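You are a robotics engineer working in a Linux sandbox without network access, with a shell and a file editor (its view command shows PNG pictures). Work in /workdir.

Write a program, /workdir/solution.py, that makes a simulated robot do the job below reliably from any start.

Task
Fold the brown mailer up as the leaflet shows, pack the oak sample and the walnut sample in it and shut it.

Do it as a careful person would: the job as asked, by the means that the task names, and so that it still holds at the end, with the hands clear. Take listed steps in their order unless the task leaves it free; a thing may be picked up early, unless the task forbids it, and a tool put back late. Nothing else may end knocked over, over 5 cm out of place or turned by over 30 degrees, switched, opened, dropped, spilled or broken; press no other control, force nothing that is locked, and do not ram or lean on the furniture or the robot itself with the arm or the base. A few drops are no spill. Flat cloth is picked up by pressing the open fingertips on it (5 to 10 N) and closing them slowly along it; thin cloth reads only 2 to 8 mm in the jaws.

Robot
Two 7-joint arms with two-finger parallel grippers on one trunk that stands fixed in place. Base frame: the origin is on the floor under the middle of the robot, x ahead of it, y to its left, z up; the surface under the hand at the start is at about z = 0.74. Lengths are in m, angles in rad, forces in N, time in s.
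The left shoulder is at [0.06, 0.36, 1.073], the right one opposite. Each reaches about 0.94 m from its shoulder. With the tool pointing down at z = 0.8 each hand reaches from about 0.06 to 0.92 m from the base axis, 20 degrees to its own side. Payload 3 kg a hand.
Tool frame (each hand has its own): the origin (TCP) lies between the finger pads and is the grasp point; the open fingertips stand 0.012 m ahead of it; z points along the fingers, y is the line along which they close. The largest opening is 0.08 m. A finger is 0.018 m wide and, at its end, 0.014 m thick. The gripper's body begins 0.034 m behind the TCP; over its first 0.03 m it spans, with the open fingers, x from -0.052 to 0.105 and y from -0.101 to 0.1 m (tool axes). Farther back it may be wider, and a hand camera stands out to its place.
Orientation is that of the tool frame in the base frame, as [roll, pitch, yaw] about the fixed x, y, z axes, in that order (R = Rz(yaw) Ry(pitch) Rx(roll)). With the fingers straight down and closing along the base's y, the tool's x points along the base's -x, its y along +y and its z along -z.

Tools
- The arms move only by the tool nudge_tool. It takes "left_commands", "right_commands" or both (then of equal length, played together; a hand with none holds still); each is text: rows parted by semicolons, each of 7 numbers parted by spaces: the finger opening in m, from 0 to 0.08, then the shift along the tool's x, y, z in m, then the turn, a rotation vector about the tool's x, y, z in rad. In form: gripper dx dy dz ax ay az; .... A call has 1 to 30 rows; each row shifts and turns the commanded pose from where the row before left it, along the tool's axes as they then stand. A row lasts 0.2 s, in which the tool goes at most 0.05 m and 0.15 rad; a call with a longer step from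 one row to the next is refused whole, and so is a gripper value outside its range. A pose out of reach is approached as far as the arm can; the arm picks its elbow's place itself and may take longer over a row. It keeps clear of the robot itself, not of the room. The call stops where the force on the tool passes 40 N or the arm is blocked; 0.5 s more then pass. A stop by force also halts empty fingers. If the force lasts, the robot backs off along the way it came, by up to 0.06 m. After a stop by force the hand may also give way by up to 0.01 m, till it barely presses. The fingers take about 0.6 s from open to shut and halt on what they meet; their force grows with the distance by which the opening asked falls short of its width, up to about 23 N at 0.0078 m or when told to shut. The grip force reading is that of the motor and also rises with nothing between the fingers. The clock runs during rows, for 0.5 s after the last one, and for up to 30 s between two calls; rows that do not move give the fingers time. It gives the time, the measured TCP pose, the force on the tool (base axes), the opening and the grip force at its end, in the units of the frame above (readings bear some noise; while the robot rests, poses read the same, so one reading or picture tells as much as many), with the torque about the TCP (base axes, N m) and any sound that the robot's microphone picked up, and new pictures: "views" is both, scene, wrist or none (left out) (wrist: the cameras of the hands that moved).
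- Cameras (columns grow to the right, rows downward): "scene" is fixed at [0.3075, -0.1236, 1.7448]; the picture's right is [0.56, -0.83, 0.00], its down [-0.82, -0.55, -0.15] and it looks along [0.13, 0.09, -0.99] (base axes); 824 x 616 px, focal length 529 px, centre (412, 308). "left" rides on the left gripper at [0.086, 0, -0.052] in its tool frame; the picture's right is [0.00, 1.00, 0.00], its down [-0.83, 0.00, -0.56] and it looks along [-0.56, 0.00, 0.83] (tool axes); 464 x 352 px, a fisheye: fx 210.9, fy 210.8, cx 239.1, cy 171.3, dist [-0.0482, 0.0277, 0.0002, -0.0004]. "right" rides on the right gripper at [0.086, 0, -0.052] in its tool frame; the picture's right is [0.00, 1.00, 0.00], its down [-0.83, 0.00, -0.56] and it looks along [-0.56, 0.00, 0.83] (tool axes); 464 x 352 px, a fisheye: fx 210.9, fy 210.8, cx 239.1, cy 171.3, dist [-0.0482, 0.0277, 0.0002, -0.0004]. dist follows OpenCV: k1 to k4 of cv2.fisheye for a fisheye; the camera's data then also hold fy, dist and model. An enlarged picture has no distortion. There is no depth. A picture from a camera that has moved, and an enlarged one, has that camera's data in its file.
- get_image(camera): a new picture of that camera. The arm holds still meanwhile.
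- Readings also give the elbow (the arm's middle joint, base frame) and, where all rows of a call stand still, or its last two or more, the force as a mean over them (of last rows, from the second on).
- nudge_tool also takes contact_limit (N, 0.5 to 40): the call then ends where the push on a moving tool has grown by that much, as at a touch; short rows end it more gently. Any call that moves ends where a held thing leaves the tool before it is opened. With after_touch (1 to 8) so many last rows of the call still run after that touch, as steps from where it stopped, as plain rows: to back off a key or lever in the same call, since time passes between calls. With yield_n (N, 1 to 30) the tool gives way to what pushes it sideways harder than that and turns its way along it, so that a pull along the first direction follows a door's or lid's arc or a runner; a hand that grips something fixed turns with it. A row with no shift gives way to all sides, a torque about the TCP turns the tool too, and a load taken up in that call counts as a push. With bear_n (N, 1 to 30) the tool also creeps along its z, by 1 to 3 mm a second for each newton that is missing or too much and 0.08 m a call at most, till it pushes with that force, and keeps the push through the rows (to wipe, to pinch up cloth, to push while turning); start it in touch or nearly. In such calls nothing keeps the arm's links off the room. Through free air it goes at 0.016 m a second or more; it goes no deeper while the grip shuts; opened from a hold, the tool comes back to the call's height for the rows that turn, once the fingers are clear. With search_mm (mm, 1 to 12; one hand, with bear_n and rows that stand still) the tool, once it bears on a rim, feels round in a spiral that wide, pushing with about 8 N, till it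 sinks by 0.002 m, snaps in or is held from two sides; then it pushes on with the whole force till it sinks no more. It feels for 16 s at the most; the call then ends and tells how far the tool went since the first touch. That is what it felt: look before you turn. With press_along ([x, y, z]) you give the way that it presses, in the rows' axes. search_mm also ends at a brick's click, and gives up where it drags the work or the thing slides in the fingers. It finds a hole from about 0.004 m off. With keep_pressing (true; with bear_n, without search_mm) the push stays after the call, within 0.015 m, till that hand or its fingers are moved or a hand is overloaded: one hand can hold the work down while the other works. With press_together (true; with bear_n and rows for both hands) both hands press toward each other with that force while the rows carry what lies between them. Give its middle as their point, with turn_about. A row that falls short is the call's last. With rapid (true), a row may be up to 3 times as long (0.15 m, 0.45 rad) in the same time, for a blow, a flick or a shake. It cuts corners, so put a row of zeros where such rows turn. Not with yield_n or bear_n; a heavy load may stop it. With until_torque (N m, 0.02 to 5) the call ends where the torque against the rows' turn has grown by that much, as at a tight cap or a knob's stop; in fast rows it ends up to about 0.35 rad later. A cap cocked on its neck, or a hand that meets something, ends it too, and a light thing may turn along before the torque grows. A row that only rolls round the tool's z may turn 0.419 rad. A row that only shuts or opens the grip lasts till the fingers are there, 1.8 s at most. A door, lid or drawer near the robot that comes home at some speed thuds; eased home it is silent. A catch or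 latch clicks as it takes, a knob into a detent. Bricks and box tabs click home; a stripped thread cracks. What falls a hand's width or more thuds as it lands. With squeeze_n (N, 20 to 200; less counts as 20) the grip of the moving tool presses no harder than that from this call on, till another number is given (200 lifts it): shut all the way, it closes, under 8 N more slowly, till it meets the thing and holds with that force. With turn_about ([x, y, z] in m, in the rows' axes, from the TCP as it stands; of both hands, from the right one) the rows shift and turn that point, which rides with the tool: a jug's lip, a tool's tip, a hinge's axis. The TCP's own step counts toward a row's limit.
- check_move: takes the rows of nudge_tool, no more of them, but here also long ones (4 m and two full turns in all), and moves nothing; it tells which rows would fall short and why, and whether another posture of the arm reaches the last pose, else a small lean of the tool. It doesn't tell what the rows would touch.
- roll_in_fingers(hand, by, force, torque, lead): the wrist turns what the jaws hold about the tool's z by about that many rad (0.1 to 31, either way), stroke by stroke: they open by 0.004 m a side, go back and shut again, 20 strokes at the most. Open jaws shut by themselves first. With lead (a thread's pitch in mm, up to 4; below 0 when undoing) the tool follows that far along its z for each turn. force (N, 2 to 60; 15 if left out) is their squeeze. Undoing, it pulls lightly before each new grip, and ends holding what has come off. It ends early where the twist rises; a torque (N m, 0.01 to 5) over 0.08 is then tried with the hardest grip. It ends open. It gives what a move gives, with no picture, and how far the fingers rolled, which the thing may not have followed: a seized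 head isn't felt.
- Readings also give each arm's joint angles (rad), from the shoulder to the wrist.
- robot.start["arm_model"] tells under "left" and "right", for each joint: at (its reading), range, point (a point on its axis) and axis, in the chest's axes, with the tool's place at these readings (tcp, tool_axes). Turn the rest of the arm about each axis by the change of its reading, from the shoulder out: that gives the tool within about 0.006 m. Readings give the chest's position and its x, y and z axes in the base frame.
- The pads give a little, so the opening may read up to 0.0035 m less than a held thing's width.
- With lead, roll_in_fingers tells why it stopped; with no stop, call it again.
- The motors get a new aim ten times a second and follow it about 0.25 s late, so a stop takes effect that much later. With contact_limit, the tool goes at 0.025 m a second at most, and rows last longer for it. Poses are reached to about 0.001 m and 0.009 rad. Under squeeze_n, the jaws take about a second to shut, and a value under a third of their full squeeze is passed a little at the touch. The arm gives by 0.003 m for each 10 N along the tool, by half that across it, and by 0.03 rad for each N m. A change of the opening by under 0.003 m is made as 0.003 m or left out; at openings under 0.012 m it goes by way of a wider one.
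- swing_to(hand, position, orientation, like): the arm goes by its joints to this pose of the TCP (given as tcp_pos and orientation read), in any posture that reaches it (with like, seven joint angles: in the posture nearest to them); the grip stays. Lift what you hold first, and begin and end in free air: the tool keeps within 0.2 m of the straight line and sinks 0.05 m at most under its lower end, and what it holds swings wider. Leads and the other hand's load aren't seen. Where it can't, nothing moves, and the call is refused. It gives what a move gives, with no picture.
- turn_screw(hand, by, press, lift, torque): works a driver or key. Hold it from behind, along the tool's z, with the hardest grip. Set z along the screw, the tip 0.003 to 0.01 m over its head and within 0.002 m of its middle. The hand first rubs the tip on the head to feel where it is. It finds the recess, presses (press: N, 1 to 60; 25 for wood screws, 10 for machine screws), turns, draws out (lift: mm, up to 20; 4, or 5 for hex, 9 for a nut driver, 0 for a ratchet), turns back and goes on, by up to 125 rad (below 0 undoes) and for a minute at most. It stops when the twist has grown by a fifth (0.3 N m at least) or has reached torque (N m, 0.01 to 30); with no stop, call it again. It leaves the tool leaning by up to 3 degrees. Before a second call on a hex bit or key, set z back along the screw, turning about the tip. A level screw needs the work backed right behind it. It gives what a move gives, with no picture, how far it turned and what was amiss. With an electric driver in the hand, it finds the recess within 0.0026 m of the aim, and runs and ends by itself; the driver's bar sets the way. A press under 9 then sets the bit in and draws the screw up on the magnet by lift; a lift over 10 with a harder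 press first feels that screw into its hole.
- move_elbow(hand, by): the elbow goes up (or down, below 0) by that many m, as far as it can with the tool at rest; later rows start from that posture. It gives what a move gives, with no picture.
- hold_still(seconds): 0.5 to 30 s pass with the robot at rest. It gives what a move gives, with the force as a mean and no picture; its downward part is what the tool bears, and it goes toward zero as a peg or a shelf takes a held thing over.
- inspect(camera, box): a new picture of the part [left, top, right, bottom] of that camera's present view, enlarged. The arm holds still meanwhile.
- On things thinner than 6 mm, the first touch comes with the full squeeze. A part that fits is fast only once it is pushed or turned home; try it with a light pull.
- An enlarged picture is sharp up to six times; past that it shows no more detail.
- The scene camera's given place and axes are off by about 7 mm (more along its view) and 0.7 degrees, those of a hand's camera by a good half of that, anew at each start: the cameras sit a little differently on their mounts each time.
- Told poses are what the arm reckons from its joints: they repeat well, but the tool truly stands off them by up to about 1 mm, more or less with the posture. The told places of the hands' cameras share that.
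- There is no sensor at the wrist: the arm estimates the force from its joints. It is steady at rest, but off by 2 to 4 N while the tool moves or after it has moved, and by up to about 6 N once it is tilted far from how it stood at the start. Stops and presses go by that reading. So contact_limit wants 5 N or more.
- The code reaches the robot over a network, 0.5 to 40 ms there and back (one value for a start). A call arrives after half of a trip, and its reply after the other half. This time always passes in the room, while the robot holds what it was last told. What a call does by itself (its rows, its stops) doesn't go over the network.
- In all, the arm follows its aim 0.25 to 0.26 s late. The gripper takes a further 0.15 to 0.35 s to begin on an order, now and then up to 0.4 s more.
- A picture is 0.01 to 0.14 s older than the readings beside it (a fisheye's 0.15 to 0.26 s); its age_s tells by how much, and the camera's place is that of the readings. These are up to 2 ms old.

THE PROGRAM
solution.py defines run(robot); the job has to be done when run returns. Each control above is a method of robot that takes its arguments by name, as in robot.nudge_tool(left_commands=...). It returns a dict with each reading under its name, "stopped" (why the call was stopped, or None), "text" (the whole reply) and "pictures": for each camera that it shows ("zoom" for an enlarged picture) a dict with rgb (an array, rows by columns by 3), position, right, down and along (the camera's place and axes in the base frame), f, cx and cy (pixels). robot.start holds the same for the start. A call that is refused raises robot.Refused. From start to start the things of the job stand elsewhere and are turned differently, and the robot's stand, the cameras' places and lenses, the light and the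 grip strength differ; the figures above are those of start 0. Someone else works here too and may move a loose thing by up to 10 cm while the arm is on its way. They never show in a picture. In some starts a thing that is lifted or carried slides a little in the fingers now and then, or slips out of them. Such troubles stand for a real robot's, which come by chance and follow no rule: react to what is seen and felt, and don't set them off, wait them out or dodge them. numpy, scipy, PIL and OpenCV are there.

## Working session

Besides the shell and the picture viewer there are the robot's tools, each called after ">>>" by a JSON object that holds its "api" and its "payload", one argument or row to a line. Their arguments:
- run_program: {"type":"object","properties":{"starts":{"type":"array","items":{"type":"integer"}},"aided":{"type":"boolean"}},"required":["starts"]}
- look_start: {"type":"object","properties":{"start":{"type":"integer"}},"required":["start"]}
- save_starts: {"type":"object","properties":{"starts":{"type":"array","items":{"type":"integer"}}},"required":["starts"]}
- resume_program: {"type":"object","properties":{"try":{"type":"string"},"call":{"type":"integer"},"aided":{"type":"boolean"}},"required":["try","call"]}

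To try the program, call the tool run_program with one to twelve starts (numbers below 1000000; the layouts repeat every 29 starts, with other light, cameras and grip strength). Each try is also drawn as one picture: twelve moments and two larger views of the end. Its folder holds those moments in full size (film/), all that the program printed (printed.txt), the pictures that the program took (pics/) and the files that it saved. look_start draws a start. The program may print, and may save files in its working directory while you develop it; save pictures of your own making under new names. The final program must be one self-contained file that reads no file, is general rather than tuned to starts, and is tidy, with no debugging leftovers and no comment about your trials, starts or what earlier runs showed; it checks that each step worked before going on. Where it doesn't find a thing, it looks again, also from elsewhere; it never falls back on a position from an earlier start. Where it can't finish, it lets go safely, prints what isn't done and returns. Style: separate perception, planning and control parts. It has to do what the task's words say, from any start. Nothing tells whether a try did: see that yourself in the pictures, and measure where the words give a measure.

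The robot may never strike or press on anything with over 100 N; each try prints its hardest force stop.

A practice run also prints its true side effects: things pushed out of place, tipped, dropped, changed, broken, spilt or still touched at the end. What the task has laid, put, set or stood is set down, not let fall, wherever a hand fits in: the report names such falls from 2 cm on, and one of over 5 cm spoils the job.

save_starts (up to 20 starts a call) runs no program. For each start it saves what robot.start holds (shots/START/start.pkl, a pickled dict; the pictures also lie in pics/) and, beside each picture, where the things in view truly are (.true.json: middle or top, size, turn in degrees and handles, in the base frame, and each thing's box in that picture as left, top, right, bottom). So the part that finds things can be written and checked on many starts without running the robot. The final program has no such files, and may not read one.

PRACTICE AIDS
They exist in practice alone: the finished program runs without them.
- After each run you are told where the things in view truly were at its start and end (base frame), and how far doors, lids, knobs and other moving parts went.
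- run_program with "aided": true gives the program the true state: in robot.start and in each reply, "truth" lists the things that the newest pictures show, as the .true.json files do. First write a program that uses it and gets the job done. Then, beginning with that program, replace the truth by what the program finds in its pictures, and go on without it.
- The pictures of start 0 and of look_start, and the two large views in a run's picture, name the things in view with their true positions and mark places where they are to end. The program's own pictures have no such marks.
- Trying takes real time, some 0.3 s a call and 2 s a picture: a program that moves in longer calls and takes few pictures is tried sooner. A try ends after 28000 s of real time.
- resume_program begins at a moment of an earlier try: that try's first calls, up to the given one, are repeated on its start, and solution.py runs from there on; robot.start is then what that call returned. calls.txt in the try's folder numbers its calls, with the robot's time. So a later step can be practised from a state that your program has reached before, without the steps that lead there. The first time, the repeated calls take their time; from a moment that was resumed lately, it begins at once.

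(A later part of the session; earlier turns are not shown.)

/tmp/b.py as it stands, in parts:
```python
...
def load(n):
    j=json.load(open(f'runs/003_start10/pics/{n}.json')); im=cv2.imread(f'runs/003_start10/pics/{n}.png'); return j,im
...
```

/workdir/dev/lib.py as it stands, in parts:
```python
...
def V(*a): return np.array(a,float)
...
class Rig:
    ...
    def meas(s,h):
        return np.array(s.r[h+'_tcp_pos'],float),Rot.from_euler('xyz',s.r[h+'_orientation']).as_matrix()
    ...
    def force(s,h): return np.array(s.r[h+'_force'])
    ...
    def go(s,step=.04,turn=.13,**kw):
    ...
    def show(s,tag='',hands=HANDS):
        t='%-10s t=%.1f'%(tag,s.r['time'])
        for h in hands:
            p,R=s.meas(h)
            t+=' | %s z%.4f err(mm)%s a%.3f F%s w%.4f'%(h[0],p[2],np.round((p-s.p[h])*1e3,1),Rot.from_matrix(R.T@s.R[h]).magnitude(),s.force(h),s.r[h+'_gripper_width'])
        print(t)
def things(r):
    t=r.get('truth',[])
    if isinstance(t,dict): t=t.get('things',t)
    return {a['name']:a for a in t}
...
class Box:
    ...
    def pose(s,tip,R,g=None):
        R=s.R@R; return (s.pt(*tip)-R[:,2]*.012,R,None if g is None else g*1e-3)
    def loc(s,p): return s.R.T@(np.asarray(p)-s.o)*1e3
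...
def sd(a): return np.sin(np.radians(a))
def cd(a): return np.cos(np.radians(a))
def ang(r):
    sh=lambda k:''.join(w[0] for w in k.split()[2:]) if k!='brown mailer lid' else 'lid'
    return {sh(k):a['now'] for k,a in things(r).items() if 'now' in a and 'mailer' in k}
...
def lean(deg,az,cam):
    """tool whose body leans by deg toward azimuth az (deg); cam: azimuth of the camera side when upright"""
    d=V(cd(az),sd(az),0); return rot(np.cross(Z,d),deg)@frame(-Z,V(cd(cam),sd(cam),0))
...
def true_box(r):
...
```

>>> {"api": "run_program", "payload": {
  "starts": [10],
  "aided": true
}}

```text
start 10: the program ran to its end; ended at 19 s after 16 calls; force stops 0; side effects: mailer is still touched; picture: runs/018_start10/film.png
truly, at the start (base frame, m): brown mailer middle [0.418, 0.173, 0.741], turned -87.0 degrees; oak sample middle [0.544, -0.087, 0.748], turned -79.0 degrees; brown mailer inside top [0.422, 0.173, 0.743], turned -87.0 degrees; walnut sample middle [0.442, -0.185, 0.748], turned 109.0 degrees; brown mailer left back ear middle [0.497, 0.292, 0.741], turned to 0.0 degrees (shut 90.0, open 0.0); brown mailer left lid wing middle [0.585, 0.287, 0.741], turned to 0.0 degrees (shut 90.0, open 0.0); brown mailer left outer wall middle [0.411, 0.297, 0.741], turned to -0.0 degrees (shut 90.0, open 0.0); brown mailer left wall top middle [0.409, 0.331, 0.741], turned to 0.0 degrees (shut 90.0, open 0.0); brown mailer back wall middle [0.505, 0.178, 0.741], turned to -0.0 degrees (shut 90.0, open 0.0); brown mailer lid middle [0.59, 0.182, 0.741], turned to -0.0 degrees (shut 90.0, open 0.0); brown mailer left inner wall middle [0.408, 0.364, 0.741], turned to 0.0 degrees (shut 90.0, open 0.0); end bracket middle [0.525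, -0.338, 0.757], turned 5.0 degrees; brown mailer tuck flap middle [0.672, 0.187, 0.741], turned to -0.0 degrees (shut 90.0, open 0.0); brown mailer left front ear middle [0.326, 0.283, 0.741], turned to -0.0 degrees (shut 90.0, open 0.0); brown mailer right inner wall middle [0.429, -0.018, 0.741], turned to 0.0 degrees (shut 90.0, open 0.0); red sanding drum middle [0.543, 0.543, 0.75], turned 90.0 degrees
truly, at the end (base frame, m): brown mailer middle [0.418, 0.173, 0.741], turned -87.0 degrees; oak sample middle [0.544, -0.087, 0.748], turned -79.0 degrees; brown mailer inside top [0.422, 0.173, 0.743], turned -87.0 degrees; walnut sample middle [0.442, -0.185, 0.748], turned 109.0 degrees; brown mailer left outer wall middle [0.411, 0.296, 0.742], turned to 0.0 degrees (shut 90.0, open 0.0); brown mailer right inner wall middle [0.429, -0.018, 0.742], turned to -1.2 degrees (shut 90.0, open 0.0); brown mailer right wall top middle [0.427, 0.015, 0.742], turned to 0.9 degrees (shut 90.0, open 0.0); brown mailer left wall top middle [0.41, 0.33, 0.742], turned to -0.0 degrees (shut 90.0, open 0.0); brown mailer right outer wall middle [0.425, 0.049, 0.742], turned to 0.5 degrees (shut 90.0, open 0.0); brown mailer left front ear middle [0.326, 0.283, 0.742], turned to 0.0 degrees (shut 90.0, open 0.0); brown mailer left back ear middle [0.497, 0.292, 0.742], turned to 0.0 degrees (shut 90.0, open 0.0); brown mailer front wall middle [0.332, 0.168, 0.742], turned to 0.0 degrees (shut 90.0, open 0.0); brown mailer back wall middle [0.505, 0.177, 0.741], turned to 0.0 degrees (shut 90.0, open 0.0); brown mailer left inner wall middle [0.408, 0.363, 0.742], turned to -0.0 degrees (shut 90.0, open 0.0); brown mailer right back ear middle [0.51, 0.063, 0.742], turned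 to 0.0 degrees (shut 90.0, open 0.0); brown mailer right front ear middle [0.339, 0.053, 0.742], turned to 0.0 degrees (shut 90.0, open 0.0)
truly, parts that move: brown mailer left back ear turns from 90 (shut) to 0 (open) degrees: 0 at the start, 0 to 0 on the way, 0 at the end; brown mailer left lid wing turns from 90 (shut) to 0 (open) degrees: 0 at the start, 0 to 0 on the way, 0 at the end; brown mailer left outer wall turns from 90 (shut) to 0 (open) degrees: -0 at the start, -0 to -0 on the way, 0 at the end; brown mailer left wall top turns from 90 (shut) to 0 (open) degrees: 0 at the start, 0 to 0 on the way, -0 at the end; brown mailer back wall turns from 90 (shut) to 0 (open) degrees: -0 at the start, -0 to -0 on the way, 0 at the end; brown mailer lid turns from 90 (shut) to 0 (open) degrees: -0 at the start, -0 to -0 on the way, -0 at the end; brown mailer left inner wall turns from 90 (shut) to 0 (open) degrees: 0 at the start, 0 to 0 on the way, -0 at the end; brown mailer tuck flap turns from 90 (shut) to 0 (open) degrees: -0 at the start, -0 to -0 on the way, -0 at the end
           t=6.2 | l z0.7553 err(mm)[0. 0. 0.] a0.000 F[-7.3  3.  25.3] w0.0000 | r z0.7548 err(mm)[-0.7 -0.6  0.4] a0.004 F[1.  0.8 0.9] w0.0800
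0 [219.6  -0.2   0.6] [ 1.4 -6.9  2.4] [0.0, -0.0, -0.0] tip 218.8 0.0
4 [219.5   0.    4.4] [ 0.9 -7.   0.1] [0.9, 0.9, 0.8] tip 218.7 3.8
8 [218.8  -0.   10.1] [-0.1 -5.6  0.2] [1.2, 3.2, 3.0] tip 218.3 9.2
12 [218.1   0.3  14.7] [ 0.1 -7.1  2.2] [1.2, 5.4, 5.2] tip 217.5 13.9
16 [216.9   0.2  19.3] [ 0.9 -6.5  2.8] [1.2, 7.6, 7.5] tip 216.4 18.5
20 [215.9  -0.1  24.5] [ 1.8 -5.2  2.9] [2.0, 9.1, 8.9] tip 215.2 23.2
25 [213.5   0.1  29.4] [ 0.9 -6.1  2.7] [1.7, 11.9, 11.8] tip 213.0 28.2
30 [210.9  -0.   35. ] [ 0.7 -6.9  3.5] [2.1, 14.5, 14.3] tip 210.3 33.8
36 [205.5  -0.3  40.9] [ 0.9 -1.5  1.5] [0.5, 0.9, -1.2] tip 218.8 0.9
42 [199.8  -0.5  45.9] [ 0.7 -0.4  0.2] [0.5, 0.9, -1.2] tip 218.8 0.9
50 [192.1  -0.6  52. ] [ 0.5 -0.5  1.6] [0.5, 0.9, -1.2] tip 218.8 0.9
60 [181.7  -0.9  57. ] [ 1.1 -0.6  0.7] [0.5, 0.9, -1.2] tip 218.8 0.9
rel [229.6  -0.4  60.3] [0.4 1.1 0.2] [0.5, 0.9, -1.2] tip 218.8 0.9
```

```bash
cd /workdir; cat > solution.py <<'E'
import sys; sys.path.insert(0,'/workdir/dev')
from lib import *
def run(robot):
    g=Rig(robot); B=true_box(robot.start)
    RL=lean(0,0,180)
    def st(t,h='right'):
        a=ang(g.r); k=[a.get(h[0]+n,np.nan) for n in ('ow','wt','iw')]; c=np.radians(np.cumsum(k))
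        print(t,(B.loc(g.meas(h)[0])+R[:,2]*12+out*w).round(1)[::2],g.force(h)[1:],k,'tip %.1f %.1f'%(93.3+np.cos(c)@[61,6.8,57.7],np.sin(c)@[61,6.8,57.7]))
    R=lean(0,0,-90); w=-14
    out=R[:,1]*np.sign(R[0,1])
    def pad(u,z): return B.pose(V(u,0,z)-out*w,R,0)
    g.go(left=[B.pose((-70,0,100),RL,0),B.pose((-70,0,10),RL)],right=[pad(226,100),pad(226,10)])
    g.go(left=[B.pose((-70,0,1),RL)],right=[pad(226,.2)],step=.002); g.go(left=[None]*3,bear_n=25,keep_pressing=True,views='both'); g.show()
    B=true_box(g.r)
    g.go(right=[pad(216.3,.2),pad(216.3,4),pad(216.3,8)],step=.002); st('a')
    g.go(right=[pad(216.3,3.5),pad(222,3.5),pad(222,.2)],step=.002); st('b')
    L=68;H=218.8-L; k=2.5
    for a in (0,8,16,25,36,48,60):
        g.go(right=[pad(H+(L-k)*cd(a),.2+(L-k)*sd(a))],step=.003); st(a)
    g.go(right=[pad(175,40)],step=.004); st('under')
    g.go(right=[pad(230,40)],step=.01,views='both'); st('rel')
    g.go(right=[pad(230,1),pad(215,1),pad(185,25),pad(157,35)],step=.004,views='both'); st('90')
    for u in (165,180,200,230): g.go(right=[pad(u,35)],step=.005); st(u)
E
```

```text
(no output)
```

>>> {"api": "run_program", "payload": {
  "starts": [10],
  "aided": true
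}}

```text
start 10: the program ran to its end; ended at 34 s after 19 calls; force stops 1, the hardest at 40 N; side effects: mailer is still touched; picture: runs/019_start10/film.png
truly, at the start (base frame, m): brown mailer middle [0.418, 0.173, 0.741], turned -87.0 degrees; oak sample middle [0.544, -0.087, 0.748], turned -79.0 degrees; brown mailer inside top [0.422, 0.173, 0.743], turned -87.0 degrees; walnut sample middle [0.442, -0.185, 0.748], turned 109.0 degrees; brown mailer left back ear middle [0.497, 0.292, 0.741], turned to 0.0 degrees (shut 90.0, open 0.0); brown mailer left lid wing middle [0.585, 0.287, 0.741], turned to 0.0 degrees (shut 90.0, open 0.0); brown mailer left outer wall middle [0.411, 0.297, 0.741], turned to -0.0 degrees (shut 90.0, open 0.0); brown mailer left wall top middle [0.409, 0.331, 0.741], turned to 0.0 degrees (shut 90.0, open 0.0); brown mailer back wall middle [0.505, 0.178, 0.741], turned to -0.0 degrees (shut 90.0, open 0.0); brown mailer lid middle [0.59, 0.182, 0.741], turned to -0.0 degrees (shut 90.0, open 0.0); brown mailer left inner wall middle [0.408, 0.364, 0.741], turned to 0.0 degrees (shut 90.0, open 0.0); end bracket middle [0.525, -0.338, 0.757], turned 5.0 degrees; brown mailer tuck flap middle [0.672, 0.187, 0.741], turned to -0.0 degrees (shut 90.0, open 0.0); brown mailer left front ear middle [0.326, 0.283, 0.741], turned to -0.0 degrees (shut 90.0, open 0.0); brown mailer right inner wall middle [0.429, -0.018, 0.741], turned to 0.0 degrees (shut 90.0, open 0.0); red sanding drum middle [0.543, 0.543, 0.75], turned 90.0 degrees
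truly, at the end (base frame, m): brown mailer middle [0.42, 0.212, 0.741], turned -88.0 degrees; oak sample middle [0.544, -0.087, 0.748], turned -79.0 degrees; brown mailer inside top [0.424, 0.212, 0.743], turned -88.0 degrees; walnut sample middle [0.442, -0.185, 0.748], turned 109.0 degrees; brown mailer front wall middle [0.334, 0.209, 0.742], turned to 0.0 degrees (shut 90.0, open 0.0); brown mailer left outer wall middle [0.416, 0.336, 0.742], turned to 0.0 degrees (shut 90.0, open 0.0); brown mailer back wall middle [0.507, 0.214, 0.741], turned to -0.0 degrees (shut 90.0, open 0.0); brown mailer right inner wall middle [0.426, 0.026, 0.761], turned to 5.0 degrees (shut 90.0, open 0.0); brown mailer left front ear middle [0.331, 0.324, 0.742], turned to 0.0 degrees (shut 90.0, open 0.0); brown mailer left back ear middle [0.502, 0.329, 0.742], turned to 0.0 degrees (shut 90.0, open 0.0); brown mailer left wall top middle [0.415, 0.369, 0.742], turned to 0.0 degrees (shut 90.0, open 0.0); brown mailer right wall top middle [0.425, 0.054, 0.744], turned to 25.0 degrees (shut 90.0, open 0.0); brown mailer right outer wall middle [0.424, 0.088, 0.742], turned to 0.8 degrees (shut 90.0, open 0.0); brown mailer left inner wall middle [0.414, 0.403, 0.742], turned to 0.0 degrees (shut 90.0, open 0.0); brown mailer right front ear middle [0.338, 0.094, 0.742], turned to 0.0 degrees (shut 90.0, open 0.0); brown mailer right back ear middle [0.51, 0.1, 0.742], turned to 0.0 degrees (shut 90.0, open 0.0)
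truly, parts that move: brown mailer left back ear turns from 90 (shut) to 0 (open) degrees: 0 at the start, 0 to 0 on the way, 0 at the end; brown mailer left lid wing turns from 90 (shut) to 0 (open) degrees: 0 at the start, 0 to 0 on the way, 0 at the end; brown mailer left outer wall turns from 90 (shut) to 0 (open) degrees: -0 at the start, -0 to -0 on the way, 0 at the end; brown mailer left wall top turns from 90 (shut) to 0 (open) degrees: 0 at the start, 0 to 0 on the way, 0 at the end; brown mailer back wall turns from 90 (shut) to 0 (open) degrees: -0 at the start, -0 to -0 on the way, -0 at the end; brown mailer lid turns from 90 (shut) to 0 (open) degrees: -0 at the start, -0 to -0 on the way, -0 at the end; brown mailer left inner wall turns from 90 (shut) to 0 (open) degrees: 0 at the start, 0 to 0 on the way, 0 at the end; brown mailer tuck flap turns from 90 (shut) to 0 (open) degrees: -0 at the start, -0 to -0 on the way, -0 at the end
           t=6.2 | l z0.7553 err(mm)[0. 0. 0.] a0.000 F[-7.4  3.6 25.6] w0.0000 | r z0.7522 err(mm)[-0.6 -0.2 -0.3] a0.001 F[1.6 1.3 0.9] w0.0000
a [218.7   6.7] [-3.1  0.7] [2.2, 1.1, 0.9] tip 218.6 7.0
b [222.6  -0.1] [-0.9  2.1] [0.5, 1.1, 0.9] tip 218.7 3.2
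0 [218.9  -0.1] [-5.   0.3] [0.4, 1.1, 0.9] tip 218.7 3.0
8 [218.    8.6] [-4.6  0.3] [3.4, 2.1, 1.8] tip 218.2 11.6
16 [216.2  18.2] [-4.9 -0.1] [4.2, 5.8, 5.4] tip 216.5 21.0
25 [212.4  27.4] [-5.5  0.9] [4.2, 10.2, 10.0] tip 213.3 30.0
36 [205.7  38.9] [-5.   3.6] [2.7, 20.3, 15.2] tip 205.8 41.2
48 [195.9  49. ] [-3.3  2.7] [1.7, 34.3, 15.9] tip 195.4 51.2
60 [184.4  57.3] [-3.5  1.8] [2.0, 46.3, 15.9] tip 183.9 59.2
under [175.7  45. ] [-6.6 16.3] [-0.1, 54.2, 18.1] tip 175.9 60.3
rel [230.3  39.2] [-0.7  1. ] [0.6, 25.0, 4.8] tip 210.2 32.8
STOP stopped in row 17 (left hand): the force on the tool passed its limit at 40 N (the readings are from after the
90 [216.2   4.7] [0.4 0.4] [0.0, 24.9, 4.7] tip 210.6 31.4
165 [165.   35.5] [-0.7 -0.3] [2.1, 33.1, 7.2] tip 202.4 45.1
180 [180.   35.3] [0.6 0.5] [0.8, 25.0, 5.0] tip 210.0 33.4
200 [199.9  35.2] [1.8 0.2] [0.8, 25.0, 5.0] tip 210.0 33.4
230 [230.1  35.4] [0.2 0.5] [0.8, 25.0, 5.0] tip 210.0 33.4
```

```bash
cd /workdir; ls; cat dev/lib.py; cat solution.py; ls runs
```

```text
dev
pics
runs
shots
solution.py
start0
import numpy as np, cv2
from scipy.spatial.transform import Rotation as Rot
np.set_printoptions(precision=4,suppress=True,linewidth=200)
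def V(*a): return np.array(a,float)
def unit(v):
    v=np.asarray(v,float); return v/np.linalg.norm(v)
def rot(axis,deg): return Rot.from_rotvec(unit(axis)*np.radians(deg)).as_matrix()
X,Y,Z=np.eye(3)
def frame(z,x):
    z=unit(z); x=unit(np.asarray(x,float)-z*np.dot(x,z)); return np.c_[x,np.cross(z,x),z]
HANDS=('left','right')
class Rig:
    def __init__(s,robot):
        s.robot=robot; s.r=robot.start; s.p={}; s.R={}; s.g={}
        for h in HANDS:
            s.sync(h); s.g[h]=float(np.clip(s.r[h+'_gripper_width'],0,.08))
            if s.g[h]<.004: s.g[h]=0.
    def meas(s,h):
        return np.array(s.r[h+'_tcp_pos'],float),Rot.from_euler('xyz',s.r[h+'_orientation']).as_matrix()
    def sync(s,h): s.p[h],s.R[h]=s.meas(h)
    def force(s,h): return np.array(s.r[h+'_force'])
    def rows(s,ways,step=.04,turn=.13):
        """ways: hand-> list of (p,R,g); None keeps"""
        n=max(len(w) for w in ways.values()); out={h:[] for h in ways}
        cur={h:(s.p[h],s.R[h],s.g[h]) for h in ways}
        for i in range(n):
            nxt={}; k=1
            for h,w in ways.items():
                t=w[i] if i<len(w) and w[i] is not None else (None,None,None)
                t=tuple(t)+(None,)*(3-len(t))
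                nxt[h]=tuple(c if a is None else a for a,c in zip(t,cur[h]))
                k=max(k,np.linalg.norm(nxt[h][0]-cur[h][0])/step,Rot.from_matrix(cur[h][1].T@nxt[h][1]).magnitude()/turn)
            k=int(np.ceil(k-1e-9))
            for h in ways:
                p0,R0,g0=cur[h]; p1,R1,g1=nxt[h]; w=Rot.from_matrix(R0.T@R1).as_rotvec()
                for j in range(1,k+1):
                    out[h].append((p0+(p1-p0)*j/k,R0@Rot.from_rotvec(w*j/k).as_matrix(),g1))
            cur=nxt
        return out
    def text(s,h,poses):
        p,R=s.p[h],s.R[h]; t=[]
        for q,Q,g in poses:
            t.append(' '.join('%.6f'%a for a in [g,*(R.T@(q-p)),*Rot.from_matrix(R.T@Q).as_rotvec()])); p,R=q,Q
        return ';'.join(t)
    def go(s,step=.04,turn=.13,**kw):
        ways={h:kw.pop(h) for h in HANDS if h in kw}
        rows=s.rows(ways,step,turn); n=len(next(iter(rows.values())))
        views=kw.pop('views',None)
        for i in range(0,n,30):
            a={h+'_commands':s.text(h,rows[h][i:i+30]) for h in rows}
            if views and i+30>=n: a['views']=views
            s.r=s.robot.nudge_tool(**a,**kw)
            for h in rows: s.p[h],s.R[h],s.g[h]=rows[h][i:i+30][-1]
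            notes=[l for l in s.r['text'].split('\n') if not l.startswith(('time','left_','right_','chest','left joints','right joints','truth','stops so'))]
            if notes and not s.r['stopped']: print('NOTE',notes)
            if any('out of reach' in l for l in notes): raise SystemExit
            for h in rows:
                if np.linalg.norm(s.meas(h)[0]-s.p[h])>.012 and not s.r['stopped'] and not kw: print('SHORT',h,(s.meas(h)[0]-s.p[h])*1e3)
            if s.r['stopped']:
                print('STOP',s.r['stopped'][:110])
                for h in rows: s.sync(h)
                return s.r['stopped']
            if 'bear_n' in kw or 'yield_n' in kw:
                for h in rows: s.sync(h)
    def show(s,tag='',hands=HANDS):
        t='%-10s t=%.1f'%(tag,s.r['time'])
        for h in hands:
            p,R=s.meas(h)
            t+=' | %s z%.4f err(mm)%s a%.3f F%s w%.4f'%(h[0],p[2],np.round((p-s.p[h])*1e3,1),Rot.from_matrix(R.T@s.R[h]).magnitude(),s.force(h),s.r[h+'_gripper_width'])
        print(t)
def things(r):
    t=r.get('truth',[])
    if isinstance(t,dict): t=t.get('things',t)
    return {a['name']:a for a in t}
def angles(r):
    sh=lambda k:''.join(w[0] for w in k.split()[2:]) if k!='brown mailer lid' else 'lid'
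    T=things(r); m=T.get('brown mailer')
    return ' '.join('%s=%.0f'%(sh(k),a['now']) for k,a in sorted(T.items()) if 'now' in a and 'mailer' in k)+(' @%s %s tilt %s'%(m['centre'],m['yaw'],m['tilt']) if m else '')
class Box:
    """blank frame in mm; poses given by the fingertip face centre"""
    def __init__(s,c,yaw,z=.7403):
        s.o=V(c[0],c[1],z); s.R=rot(Z,yaw); s.yaw=yaw
    def pt(s,*p): return s.o+s.R@(np.array(p,float).ravel()*1e-3)
    def pose(s,tip,R,g=None):
        R=s.R@R; return (s.pt(*tip)-R[:,2]*.012,R,None if g is None else g*1e-3)
    def loc(s,p): return s.R.T@(np.asarray(p)-s.o)*1e3
def box_from_truth(r):
    T=things(r); c=np.array(T['brown mailer']['centre']); yaw=T['brown mailer']['yaw']
    return Box(c,yaw)
def sd(a): return np.sin(np.radians(a))
def cd(a): return np.cos(np.radians(a))
def ang(r):
    sh=lambda k:''.join(w[0] for w in k.split()[2:]) if k!='brown mailer lid' else 'lid'
    return {sh(k):a['now'] for k,a in things(r).items() if 'now' in a and 'mailer' in k}
def check(g,**ways):
    return g.robot.check_move(**{h+'_commands':g.text(h,[(w[0],w[1],0.) for w in ws]) for h,ws in ways.items()})
def lean(deg,az,cam):
    """tool whose body leans by deg toward azimuth az (deg); cam: azimuth of the camera side when upright"""
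    d=V(cd(az),sd(az),0); return rot(np.cross(Z,d),deg)@frame(-Z,V(cd(cam),sd(cam),0))
PIV={'front wall':(0,-56.5),'back wall':(0,56.5),'left outer wall':(-93.3,0),'right outer wall':(93.3,0)}
FLAT={'lid':(0,117.5),'tuck flap':(0,227.1),'left wall top':(-154.3,0),'right wall top':(154.3,0),'left inner wall':(-161.1,0),'right inner wall':(161.1,0),
 'left back ear':(-89.8,87.8),'right back ear':(89.8,87.8),'left front ear':(-89.8,-87.8),'right front ear':(89.8,-87.8),'left lid wing':(-82,170.8),'right lid wing':(82,170.8)}
def true_box(r):
    T=things(r); m=T['brown mailer']; a=[(0,0)]; b=[m['centre'][:2]]
    for k,p in {**PIV,**FLAT}.items():
        t=T.get('brown mailer '+k)
        if t and (k in PIV or t['pivot'][2]<.7425): a.append(p); b.append(t['pivot'][:2])
    a=np.array(a)*1e-3; b=np.array(b)
    if len(a)<3: return Box(m['centre'],m['yaw'])
    A=a-a.mean(0); Bm=b-b.mean(0)
    yaw=np.degrees(np.arctan2((A[:,0]*Bm[:,1]-A[:,1]*Bm[:,0]).sum(),(A*Bm).sum()))
    return Box(b.mean(0)-rot(Z,yaw)[:2,:2]@a.mean(0),yaw)
import sys; sys.path.insert(0,'/workdir/dev')
from lib import *
def run(robot):
    g=Rig(robot); B=true_box(robot.start)
    RL=lean(0,0,180)
    def st(t,h='right'):
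        a=ang(g.r); k=[a.get(h[0]+n,np.nan) for n in ('ow','wt','iw')]; c=np.radians(np.cumsum(k))
        print(t,(B.loc(g.meas(h)[0])+R[:,2]*12+out*w).round(1)[::2],g.force(h)[1:],k,'tip %.1f %.1f'%(93.3+np.cos(c)@[61,6.8,57.7],np.sin(c)@[61,6.8,57.7]))
    R=lean(0,0,-90); w=-14
    out=R[:,1]*np.sign(R[0,1])
    def pad(u,z): return B.pose(V(u,0,z)-out*w,R,0)
    g.go(left=[B.pose((-70,0,100),RL,0),B.pose((-70,0,10),RL)],right=[pad(226,100),pad(226,10)])
    g.go(left=[B.pose((-70,0,1),RL)],right=[pad(226,.2)],step=.002); g.go(left=[None]*3,bear_n=25,keep_pressing=True,views='both'); g.show()
    B=true_box(g.r)
    g.go(right=[pad(216.3,.2),pad(216.3,4),pad(216.3,8)],step=.002); st('a')
    g.go(right=[pad(216.3,3.5),pad(222,3.5),pad(222,.2)],step=.002); st('b')
    L=68;H=218.8-L; k=2.5
    for a in (0,8,16,25,36,48,60):
        g.go(right=[pad(H+(L-k)*cd(a),.2+(L-k)*sd(a))],step=.003); st(a)
    g.go(right=[pad(175,40)],step=.004); st('under')
    g.go(right=[pad(230,40)],step=.01,views='both'); st('rel')
    g.go(right=[pad(230,1),pad(215,1),pad(185,25),pad(157,35)],step=.004,views='both'); st('90')
    for u in (165,180,200,230): g.go(right=[pad(u,35)],step=.005); st(u)
003_start10
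004_start10
005_start10
006_start10
007_start10
008_start10
009_start10
010_start10
011_start10
012_start10
013_start10
014_start10
015_start10
016_start10
017_start10
018_start10
019_start10
```

View /workdir/start0/pics/000_scene.png

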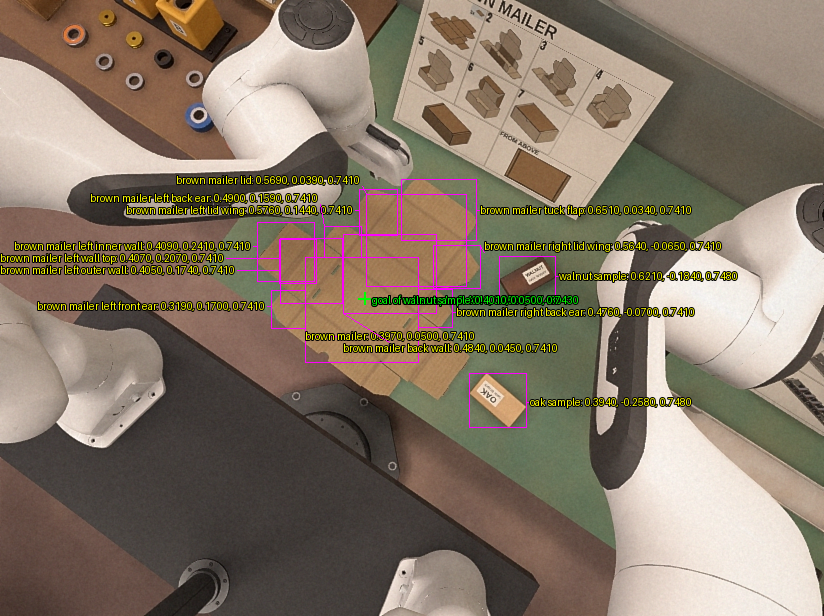

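```bash
cd /workdir; cat > dev/lay.py <<'E'
import json,glob,sys,pickle
sys.path.insert(0,'dev')
from lib import *
for s in range(29):
    T={}
    for c in ('scene','left','right'):
        t=json.load(open(f'shots/{s}/pics/000_{c}.true.json'))
        if isinstance(t,dict): t=t.get('things',t)
        for a in t: T[a['name']]=a
    m=T['brown mailer']
    o=lambda k:(np.round(T[k]['centre'][:2],2),round(T[k]['yaw'])) if k in T else None
    print(s,m['centre'][:2],m['yaw'],o('oak sample'),o('walnut sample'),[ (k,np.round(T[k].get('centre',T[k].get('top'))[:2],2),T[k].get('yaw')) for k in T if 'leaf' in k])
E
python dev/lay.py; python - <<'E'
import json
t=json.load(open('/workdir/shots/10/pics/000_scene.true.json'))
if isinstance(t,dict): t=t.get('things',t)
for a in t[:8]: print(a)
E
```

```text
0 [0.397, 0.05] -93.0 (array([ 0.39, -0.26]), 83) (array([ 0.62, -0.18]), -27) []
1 [0.459, 0.042] -97.0 (array([ 0.47, -0.32]), 7) (array([ 0.59, -0.22]), -96) [('mailer leaflet', array([ 0.87, -0.02]), -88.0)]
2 [0.44, 0.146] -113.0 (array([ 0.38, -0.14]), -51) (array([ 0.63, -0.13]), 123) []
3 [0.575, 0.148] -173.0 (array([ 0.78, -0.16]), 53) (array([0.8 , 0.01]), 55) []
4 [0.438, 0.207] -100.0 (array([ 0.37, -0.24]), 33) (array([ 0.63, -0.07]), -103) []
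5 [0.5, 0.191] -91.0 (array([ 0.52, -0.19]), -164) (array([ 0.72, -0.07]), 160) []
6 [0.532, 0.086] -64.0 (array([ 0.42, -0.2 ]), -39) (array([ 0.72, -0.25]), 143) []
7 [0.451, 0.134] -9.0 (array([ 0.4, -0.1]), 33) (array([ 0.72, -0.07]), 156) []
8 [0.462, 0.221] -7.0 (array([ 0.43, -0.01]), 146) (array([ 0.48, -0.16]), -159) []
9 [0.515, 0.089] -135.0 (array([ 0.4 , -0.24]), 75) (array([ 0.52, -0.22]), -5) []
10 [0.418, 0.173] -87.0 (array([ 0.54, -0.09]), -79) (array([ 0.44, -0.18]), 109) []
11 [0.595, 0.181] 25.0 (array([ 0.46, -0.06]), -164) (array([ 0.66, -0.04]), -11) []
12 [0.504, 0.187] 122.0 (array([ 0.37, -0.14]), -80) (array([ 0.61, -0.2 ]), 18) []
13 [0.418, 0.098] -102.0 (array([ 0.42, -0.19]), -9) (array([ 0.63, -0.15]), -121) []
14 [0.436, 0.095] -50.0 (array([ 0.38, -0.24]), 177) (array([ 0.6 , -0.22]), -90) [('mailer leaflet', array([0.81, 0.05]), -93.0)]
15 [0.388, 0.165] -82.0 (array([ 0.39, -0.14]), -173) (array([ 0.55, -0.06]), 14) []
16 [0.546, 0.172] 41.0 (array([ 0.36, -0.21]), 153) (array([ 0.51, -0.15]), -177) []
17 [0.44, 0.095] -25.0 (array([ 0.32, -0.22]), -35) (array([ 0.46, -0.23]), 96) [('mailer leaflet', array([0.82, 0.11]), -91.0)]
18 [0.413, 0.091] -121.0 (array([ 0.42, -0.27]), -90) (array([ 0.67, -0.27]), 26) [('mailer leaflet', array([0.87, 0.02]), -89.0)]
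19 [0.452, 0.1] -26.0 (array([ 0.4 , -0.08]), 172) (array([ 0.36, -0.2 ]), 136) []
20 [0.525, 0.232] -93.0 (array([ 0.42, -0.16]), 110) (array([ 0.62, -0.05]), 91) []
21 [0.447, 0.134] -69.0 (array([ 0.46, -0.16]), -106) (array([ 0.73, -0.01]), 176) []
22 [0.394, 0.08] -69.0 (array([ 0.36, -0.19]), 91) (array([ 0.57, -0.23]), 92) [('mailer leaflet', array([0.8 , 0.11]), -89.0)]
23 [0.44, 0.195] 156.0 (array([ 0.49, -0.16]), 49) (array([ 0.67, -0.08]), 80) []
24 [0.431, 0.191] -89.0 (array([ 0.42, -0.18]), -78) (array([ 0.56, -0.08]), 36) [('mailer leaflet', array([0.85, 0.1 ]), -91.0)]
25 [0.343, 0.092] -98.0 (array([ 0.35, -0.2 ]), -169) (array([ 0.48, -0.2 ]), 137) [('mailer leaflet', array([0.79, 0.12]), -87.0)]
26 [0.403, 0.164] -102.0 (array([ 0.39, -0.18]), 69) (array([ 0.57, -0.08]), 158) []
27 [0.437, 0.245] -61.0 (array([ 0.39, -0.19]), -150) (array([ 0.45, -0.08]), -170) []
28 [0.389, 0.046] -94.0 (array([ 0.55, -0.24]), 164) (array([ 0.5 , -0.15]), 174) []
{'name': 'brown mailer', 'centre': [0.418, 0.173, 0.741], 'size': [0.186, 0.113, 0.003], 'yaw': -87.0, 'tilt': 0, 'foot_top_z': [0.74, 0.743], 'box': [286, 337, 405, 411]}
{'name': 'oak sample', 'centre': [0.544, -0.087, 0.748], 'size': [0.095, 0.05, 0.017], 'yaw': -79.0, 'tilt': 0, 'foot_top_z': [0.74, 0.757], 'box': [475, 280, 539, 320]}
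{'name': 'brown mailer inside', 'top': [0.422, 0.173, 0.743], 'size': [0.142, 0.086], 'yaw': -87.0}
{'name': 'walnut sample', 'centre': [0.442, -0.185, 0.748], 'size': [0.095, 0.05, 0.017], 'yaw': 109.0, 'tilt': 0, 'foot_top_z': [0.74, 0.757], 'box': [537, 336, 605, 385]}
{'name': 'brown mailer left back ear', 'centre': [0.497, 0.292, 0.741], 'handles': [[0.492, 0.312, 0.741]], 'moves': 'turns', 'axis': [1.0, 0.05, 0.0], 'pivot': [0.501, 0.267, 0.741], 'now': 0.0, 'shut_open': [90.0, 0.0], 'box': [256, 308, 289, 341]}
{'name': 'brown mailer left lid wing', 'centre': [0.585, 0.287, 0.741], 'handles': [[0.595, 0.309, 0.741]], 'moves': 'turns', 'axis': [1.0, 0.05, 0.0], 'pivot': [0.584, 0.264, 0.741], 'now': 0.0, 'shut_open': [90.0, 0.0], 'box': [263, 250, 295, 305]}
{'name': 'brown mailer left outer wall', 'centre': [0.411, 0.297, 0.741], 'moves': 'turns', 'axis': [1.0, 0.05, 0.0], 'pivot': [0.413, 0.266, 0.741], 'now': -0.0, 'shut_open': [90.0, 0.0], 'box': [246, 341, 287, 413]}
{'name': 'brown mailer left wall top', 'centre': [0.409, 0.331, 0.741], 'moves': 'turns', 'axis': [1.0, 0.05, 0.0], 'pivot': [0.41, 0.327, 0.741], 'now': 0.0, 'shut_open': [90.0, 0.0], 'box': [242, 345, 248, 410]}
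```

```bash
cd /workdir; cat > solution.py <<'E'
import sys; sys.path.insert(0,'/workdir/dev')
from lib import *
def run(robot):
    g=Rig(robot); B=true_box(robot.start)
    RL=lean(20,90,90)
    def st(t,h='right'):
        a=ang(g.r)
        print(t,(B.loc(g.meas(h)[0])+B.R.T@g.meas(h)[1][:,2]*12).round(1)[1:],(B.R.T@g.force(h))[1:].round(1),'fw',a.get('fw'),things(g.r)['brown mailer']['centre'],things(g.r)['brown mailer']['tilt'])
    R=lean(0,0,180)
    def pad(v,z): return B.pose(V(30,v-14,z),R,0)
    g.go(left=[B.pose((0,20,100),RL,0),B.pose((0,20,12),RL)],right=[pad(-124,100),pad(-124,10)])
    g.go(left=[B.pose((0,20,4),RL)],right=[pad(-124,.2)],step=.002); g.go(left=[None]*3,bear_n=25,keep_pressing=True,press_along=list(RL.T@-Z),views='both'); g.show()
    B=true_box(g.r)
    E=-116.8; H=-56.5;L=H-E
    g.go(right=[pad(E+3,.2)],step=.002); st('a')
    g.go(right=[pad(E+3,4)],step=.002); st('a')
    g.go(right=[pad(E+3,8)],step=.002); st('a')
    g.go(right=[pad(E+3,3.5),pad(E-3,3.5),pad(E-3,.2)],step=.002); st('b')
    k=3
    for a in (0,5,10,15,20,25,36,45):
        g.go(right=[pad(H-(L-k)*cd(a),.2+(L-k)*sd(a))],step=.003); st(a)
    g.go(right=[pad(-140,42)],step=.005,views='both'); st('rel')
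    R=lean(45,-90,90)
    def tip(v,z): return B.pose(V(0,v,z),R,0)
    g.go(right=[tip(-150,50),tip(-140,12)])
    g.go(right=[tip(-125,8),tip(-110,10)],step=.004); st('under')
    r=45
    def arc(a): return tip(H-r*cd(a)-8*sd(a),1.5+r*sd(a)-8*cd(a))
    a0=25
    for a1 in (45,60,75,90,105,120,135):
        g.go(right=[arc(a) for a in np.arange(a0,a1+1,5)],step=.005,views='scene' if a1>100 else None); st('to %d'%a1)
        a0=max(25,a1-45)
        g.go(right=[arc(a) for a in np.arange(a1,a0-1,-5)],step=.005); st('  back')
    g.go(right=[tip(-140,50)],views='both'); st('end')
E
```

```text
(no output)
```

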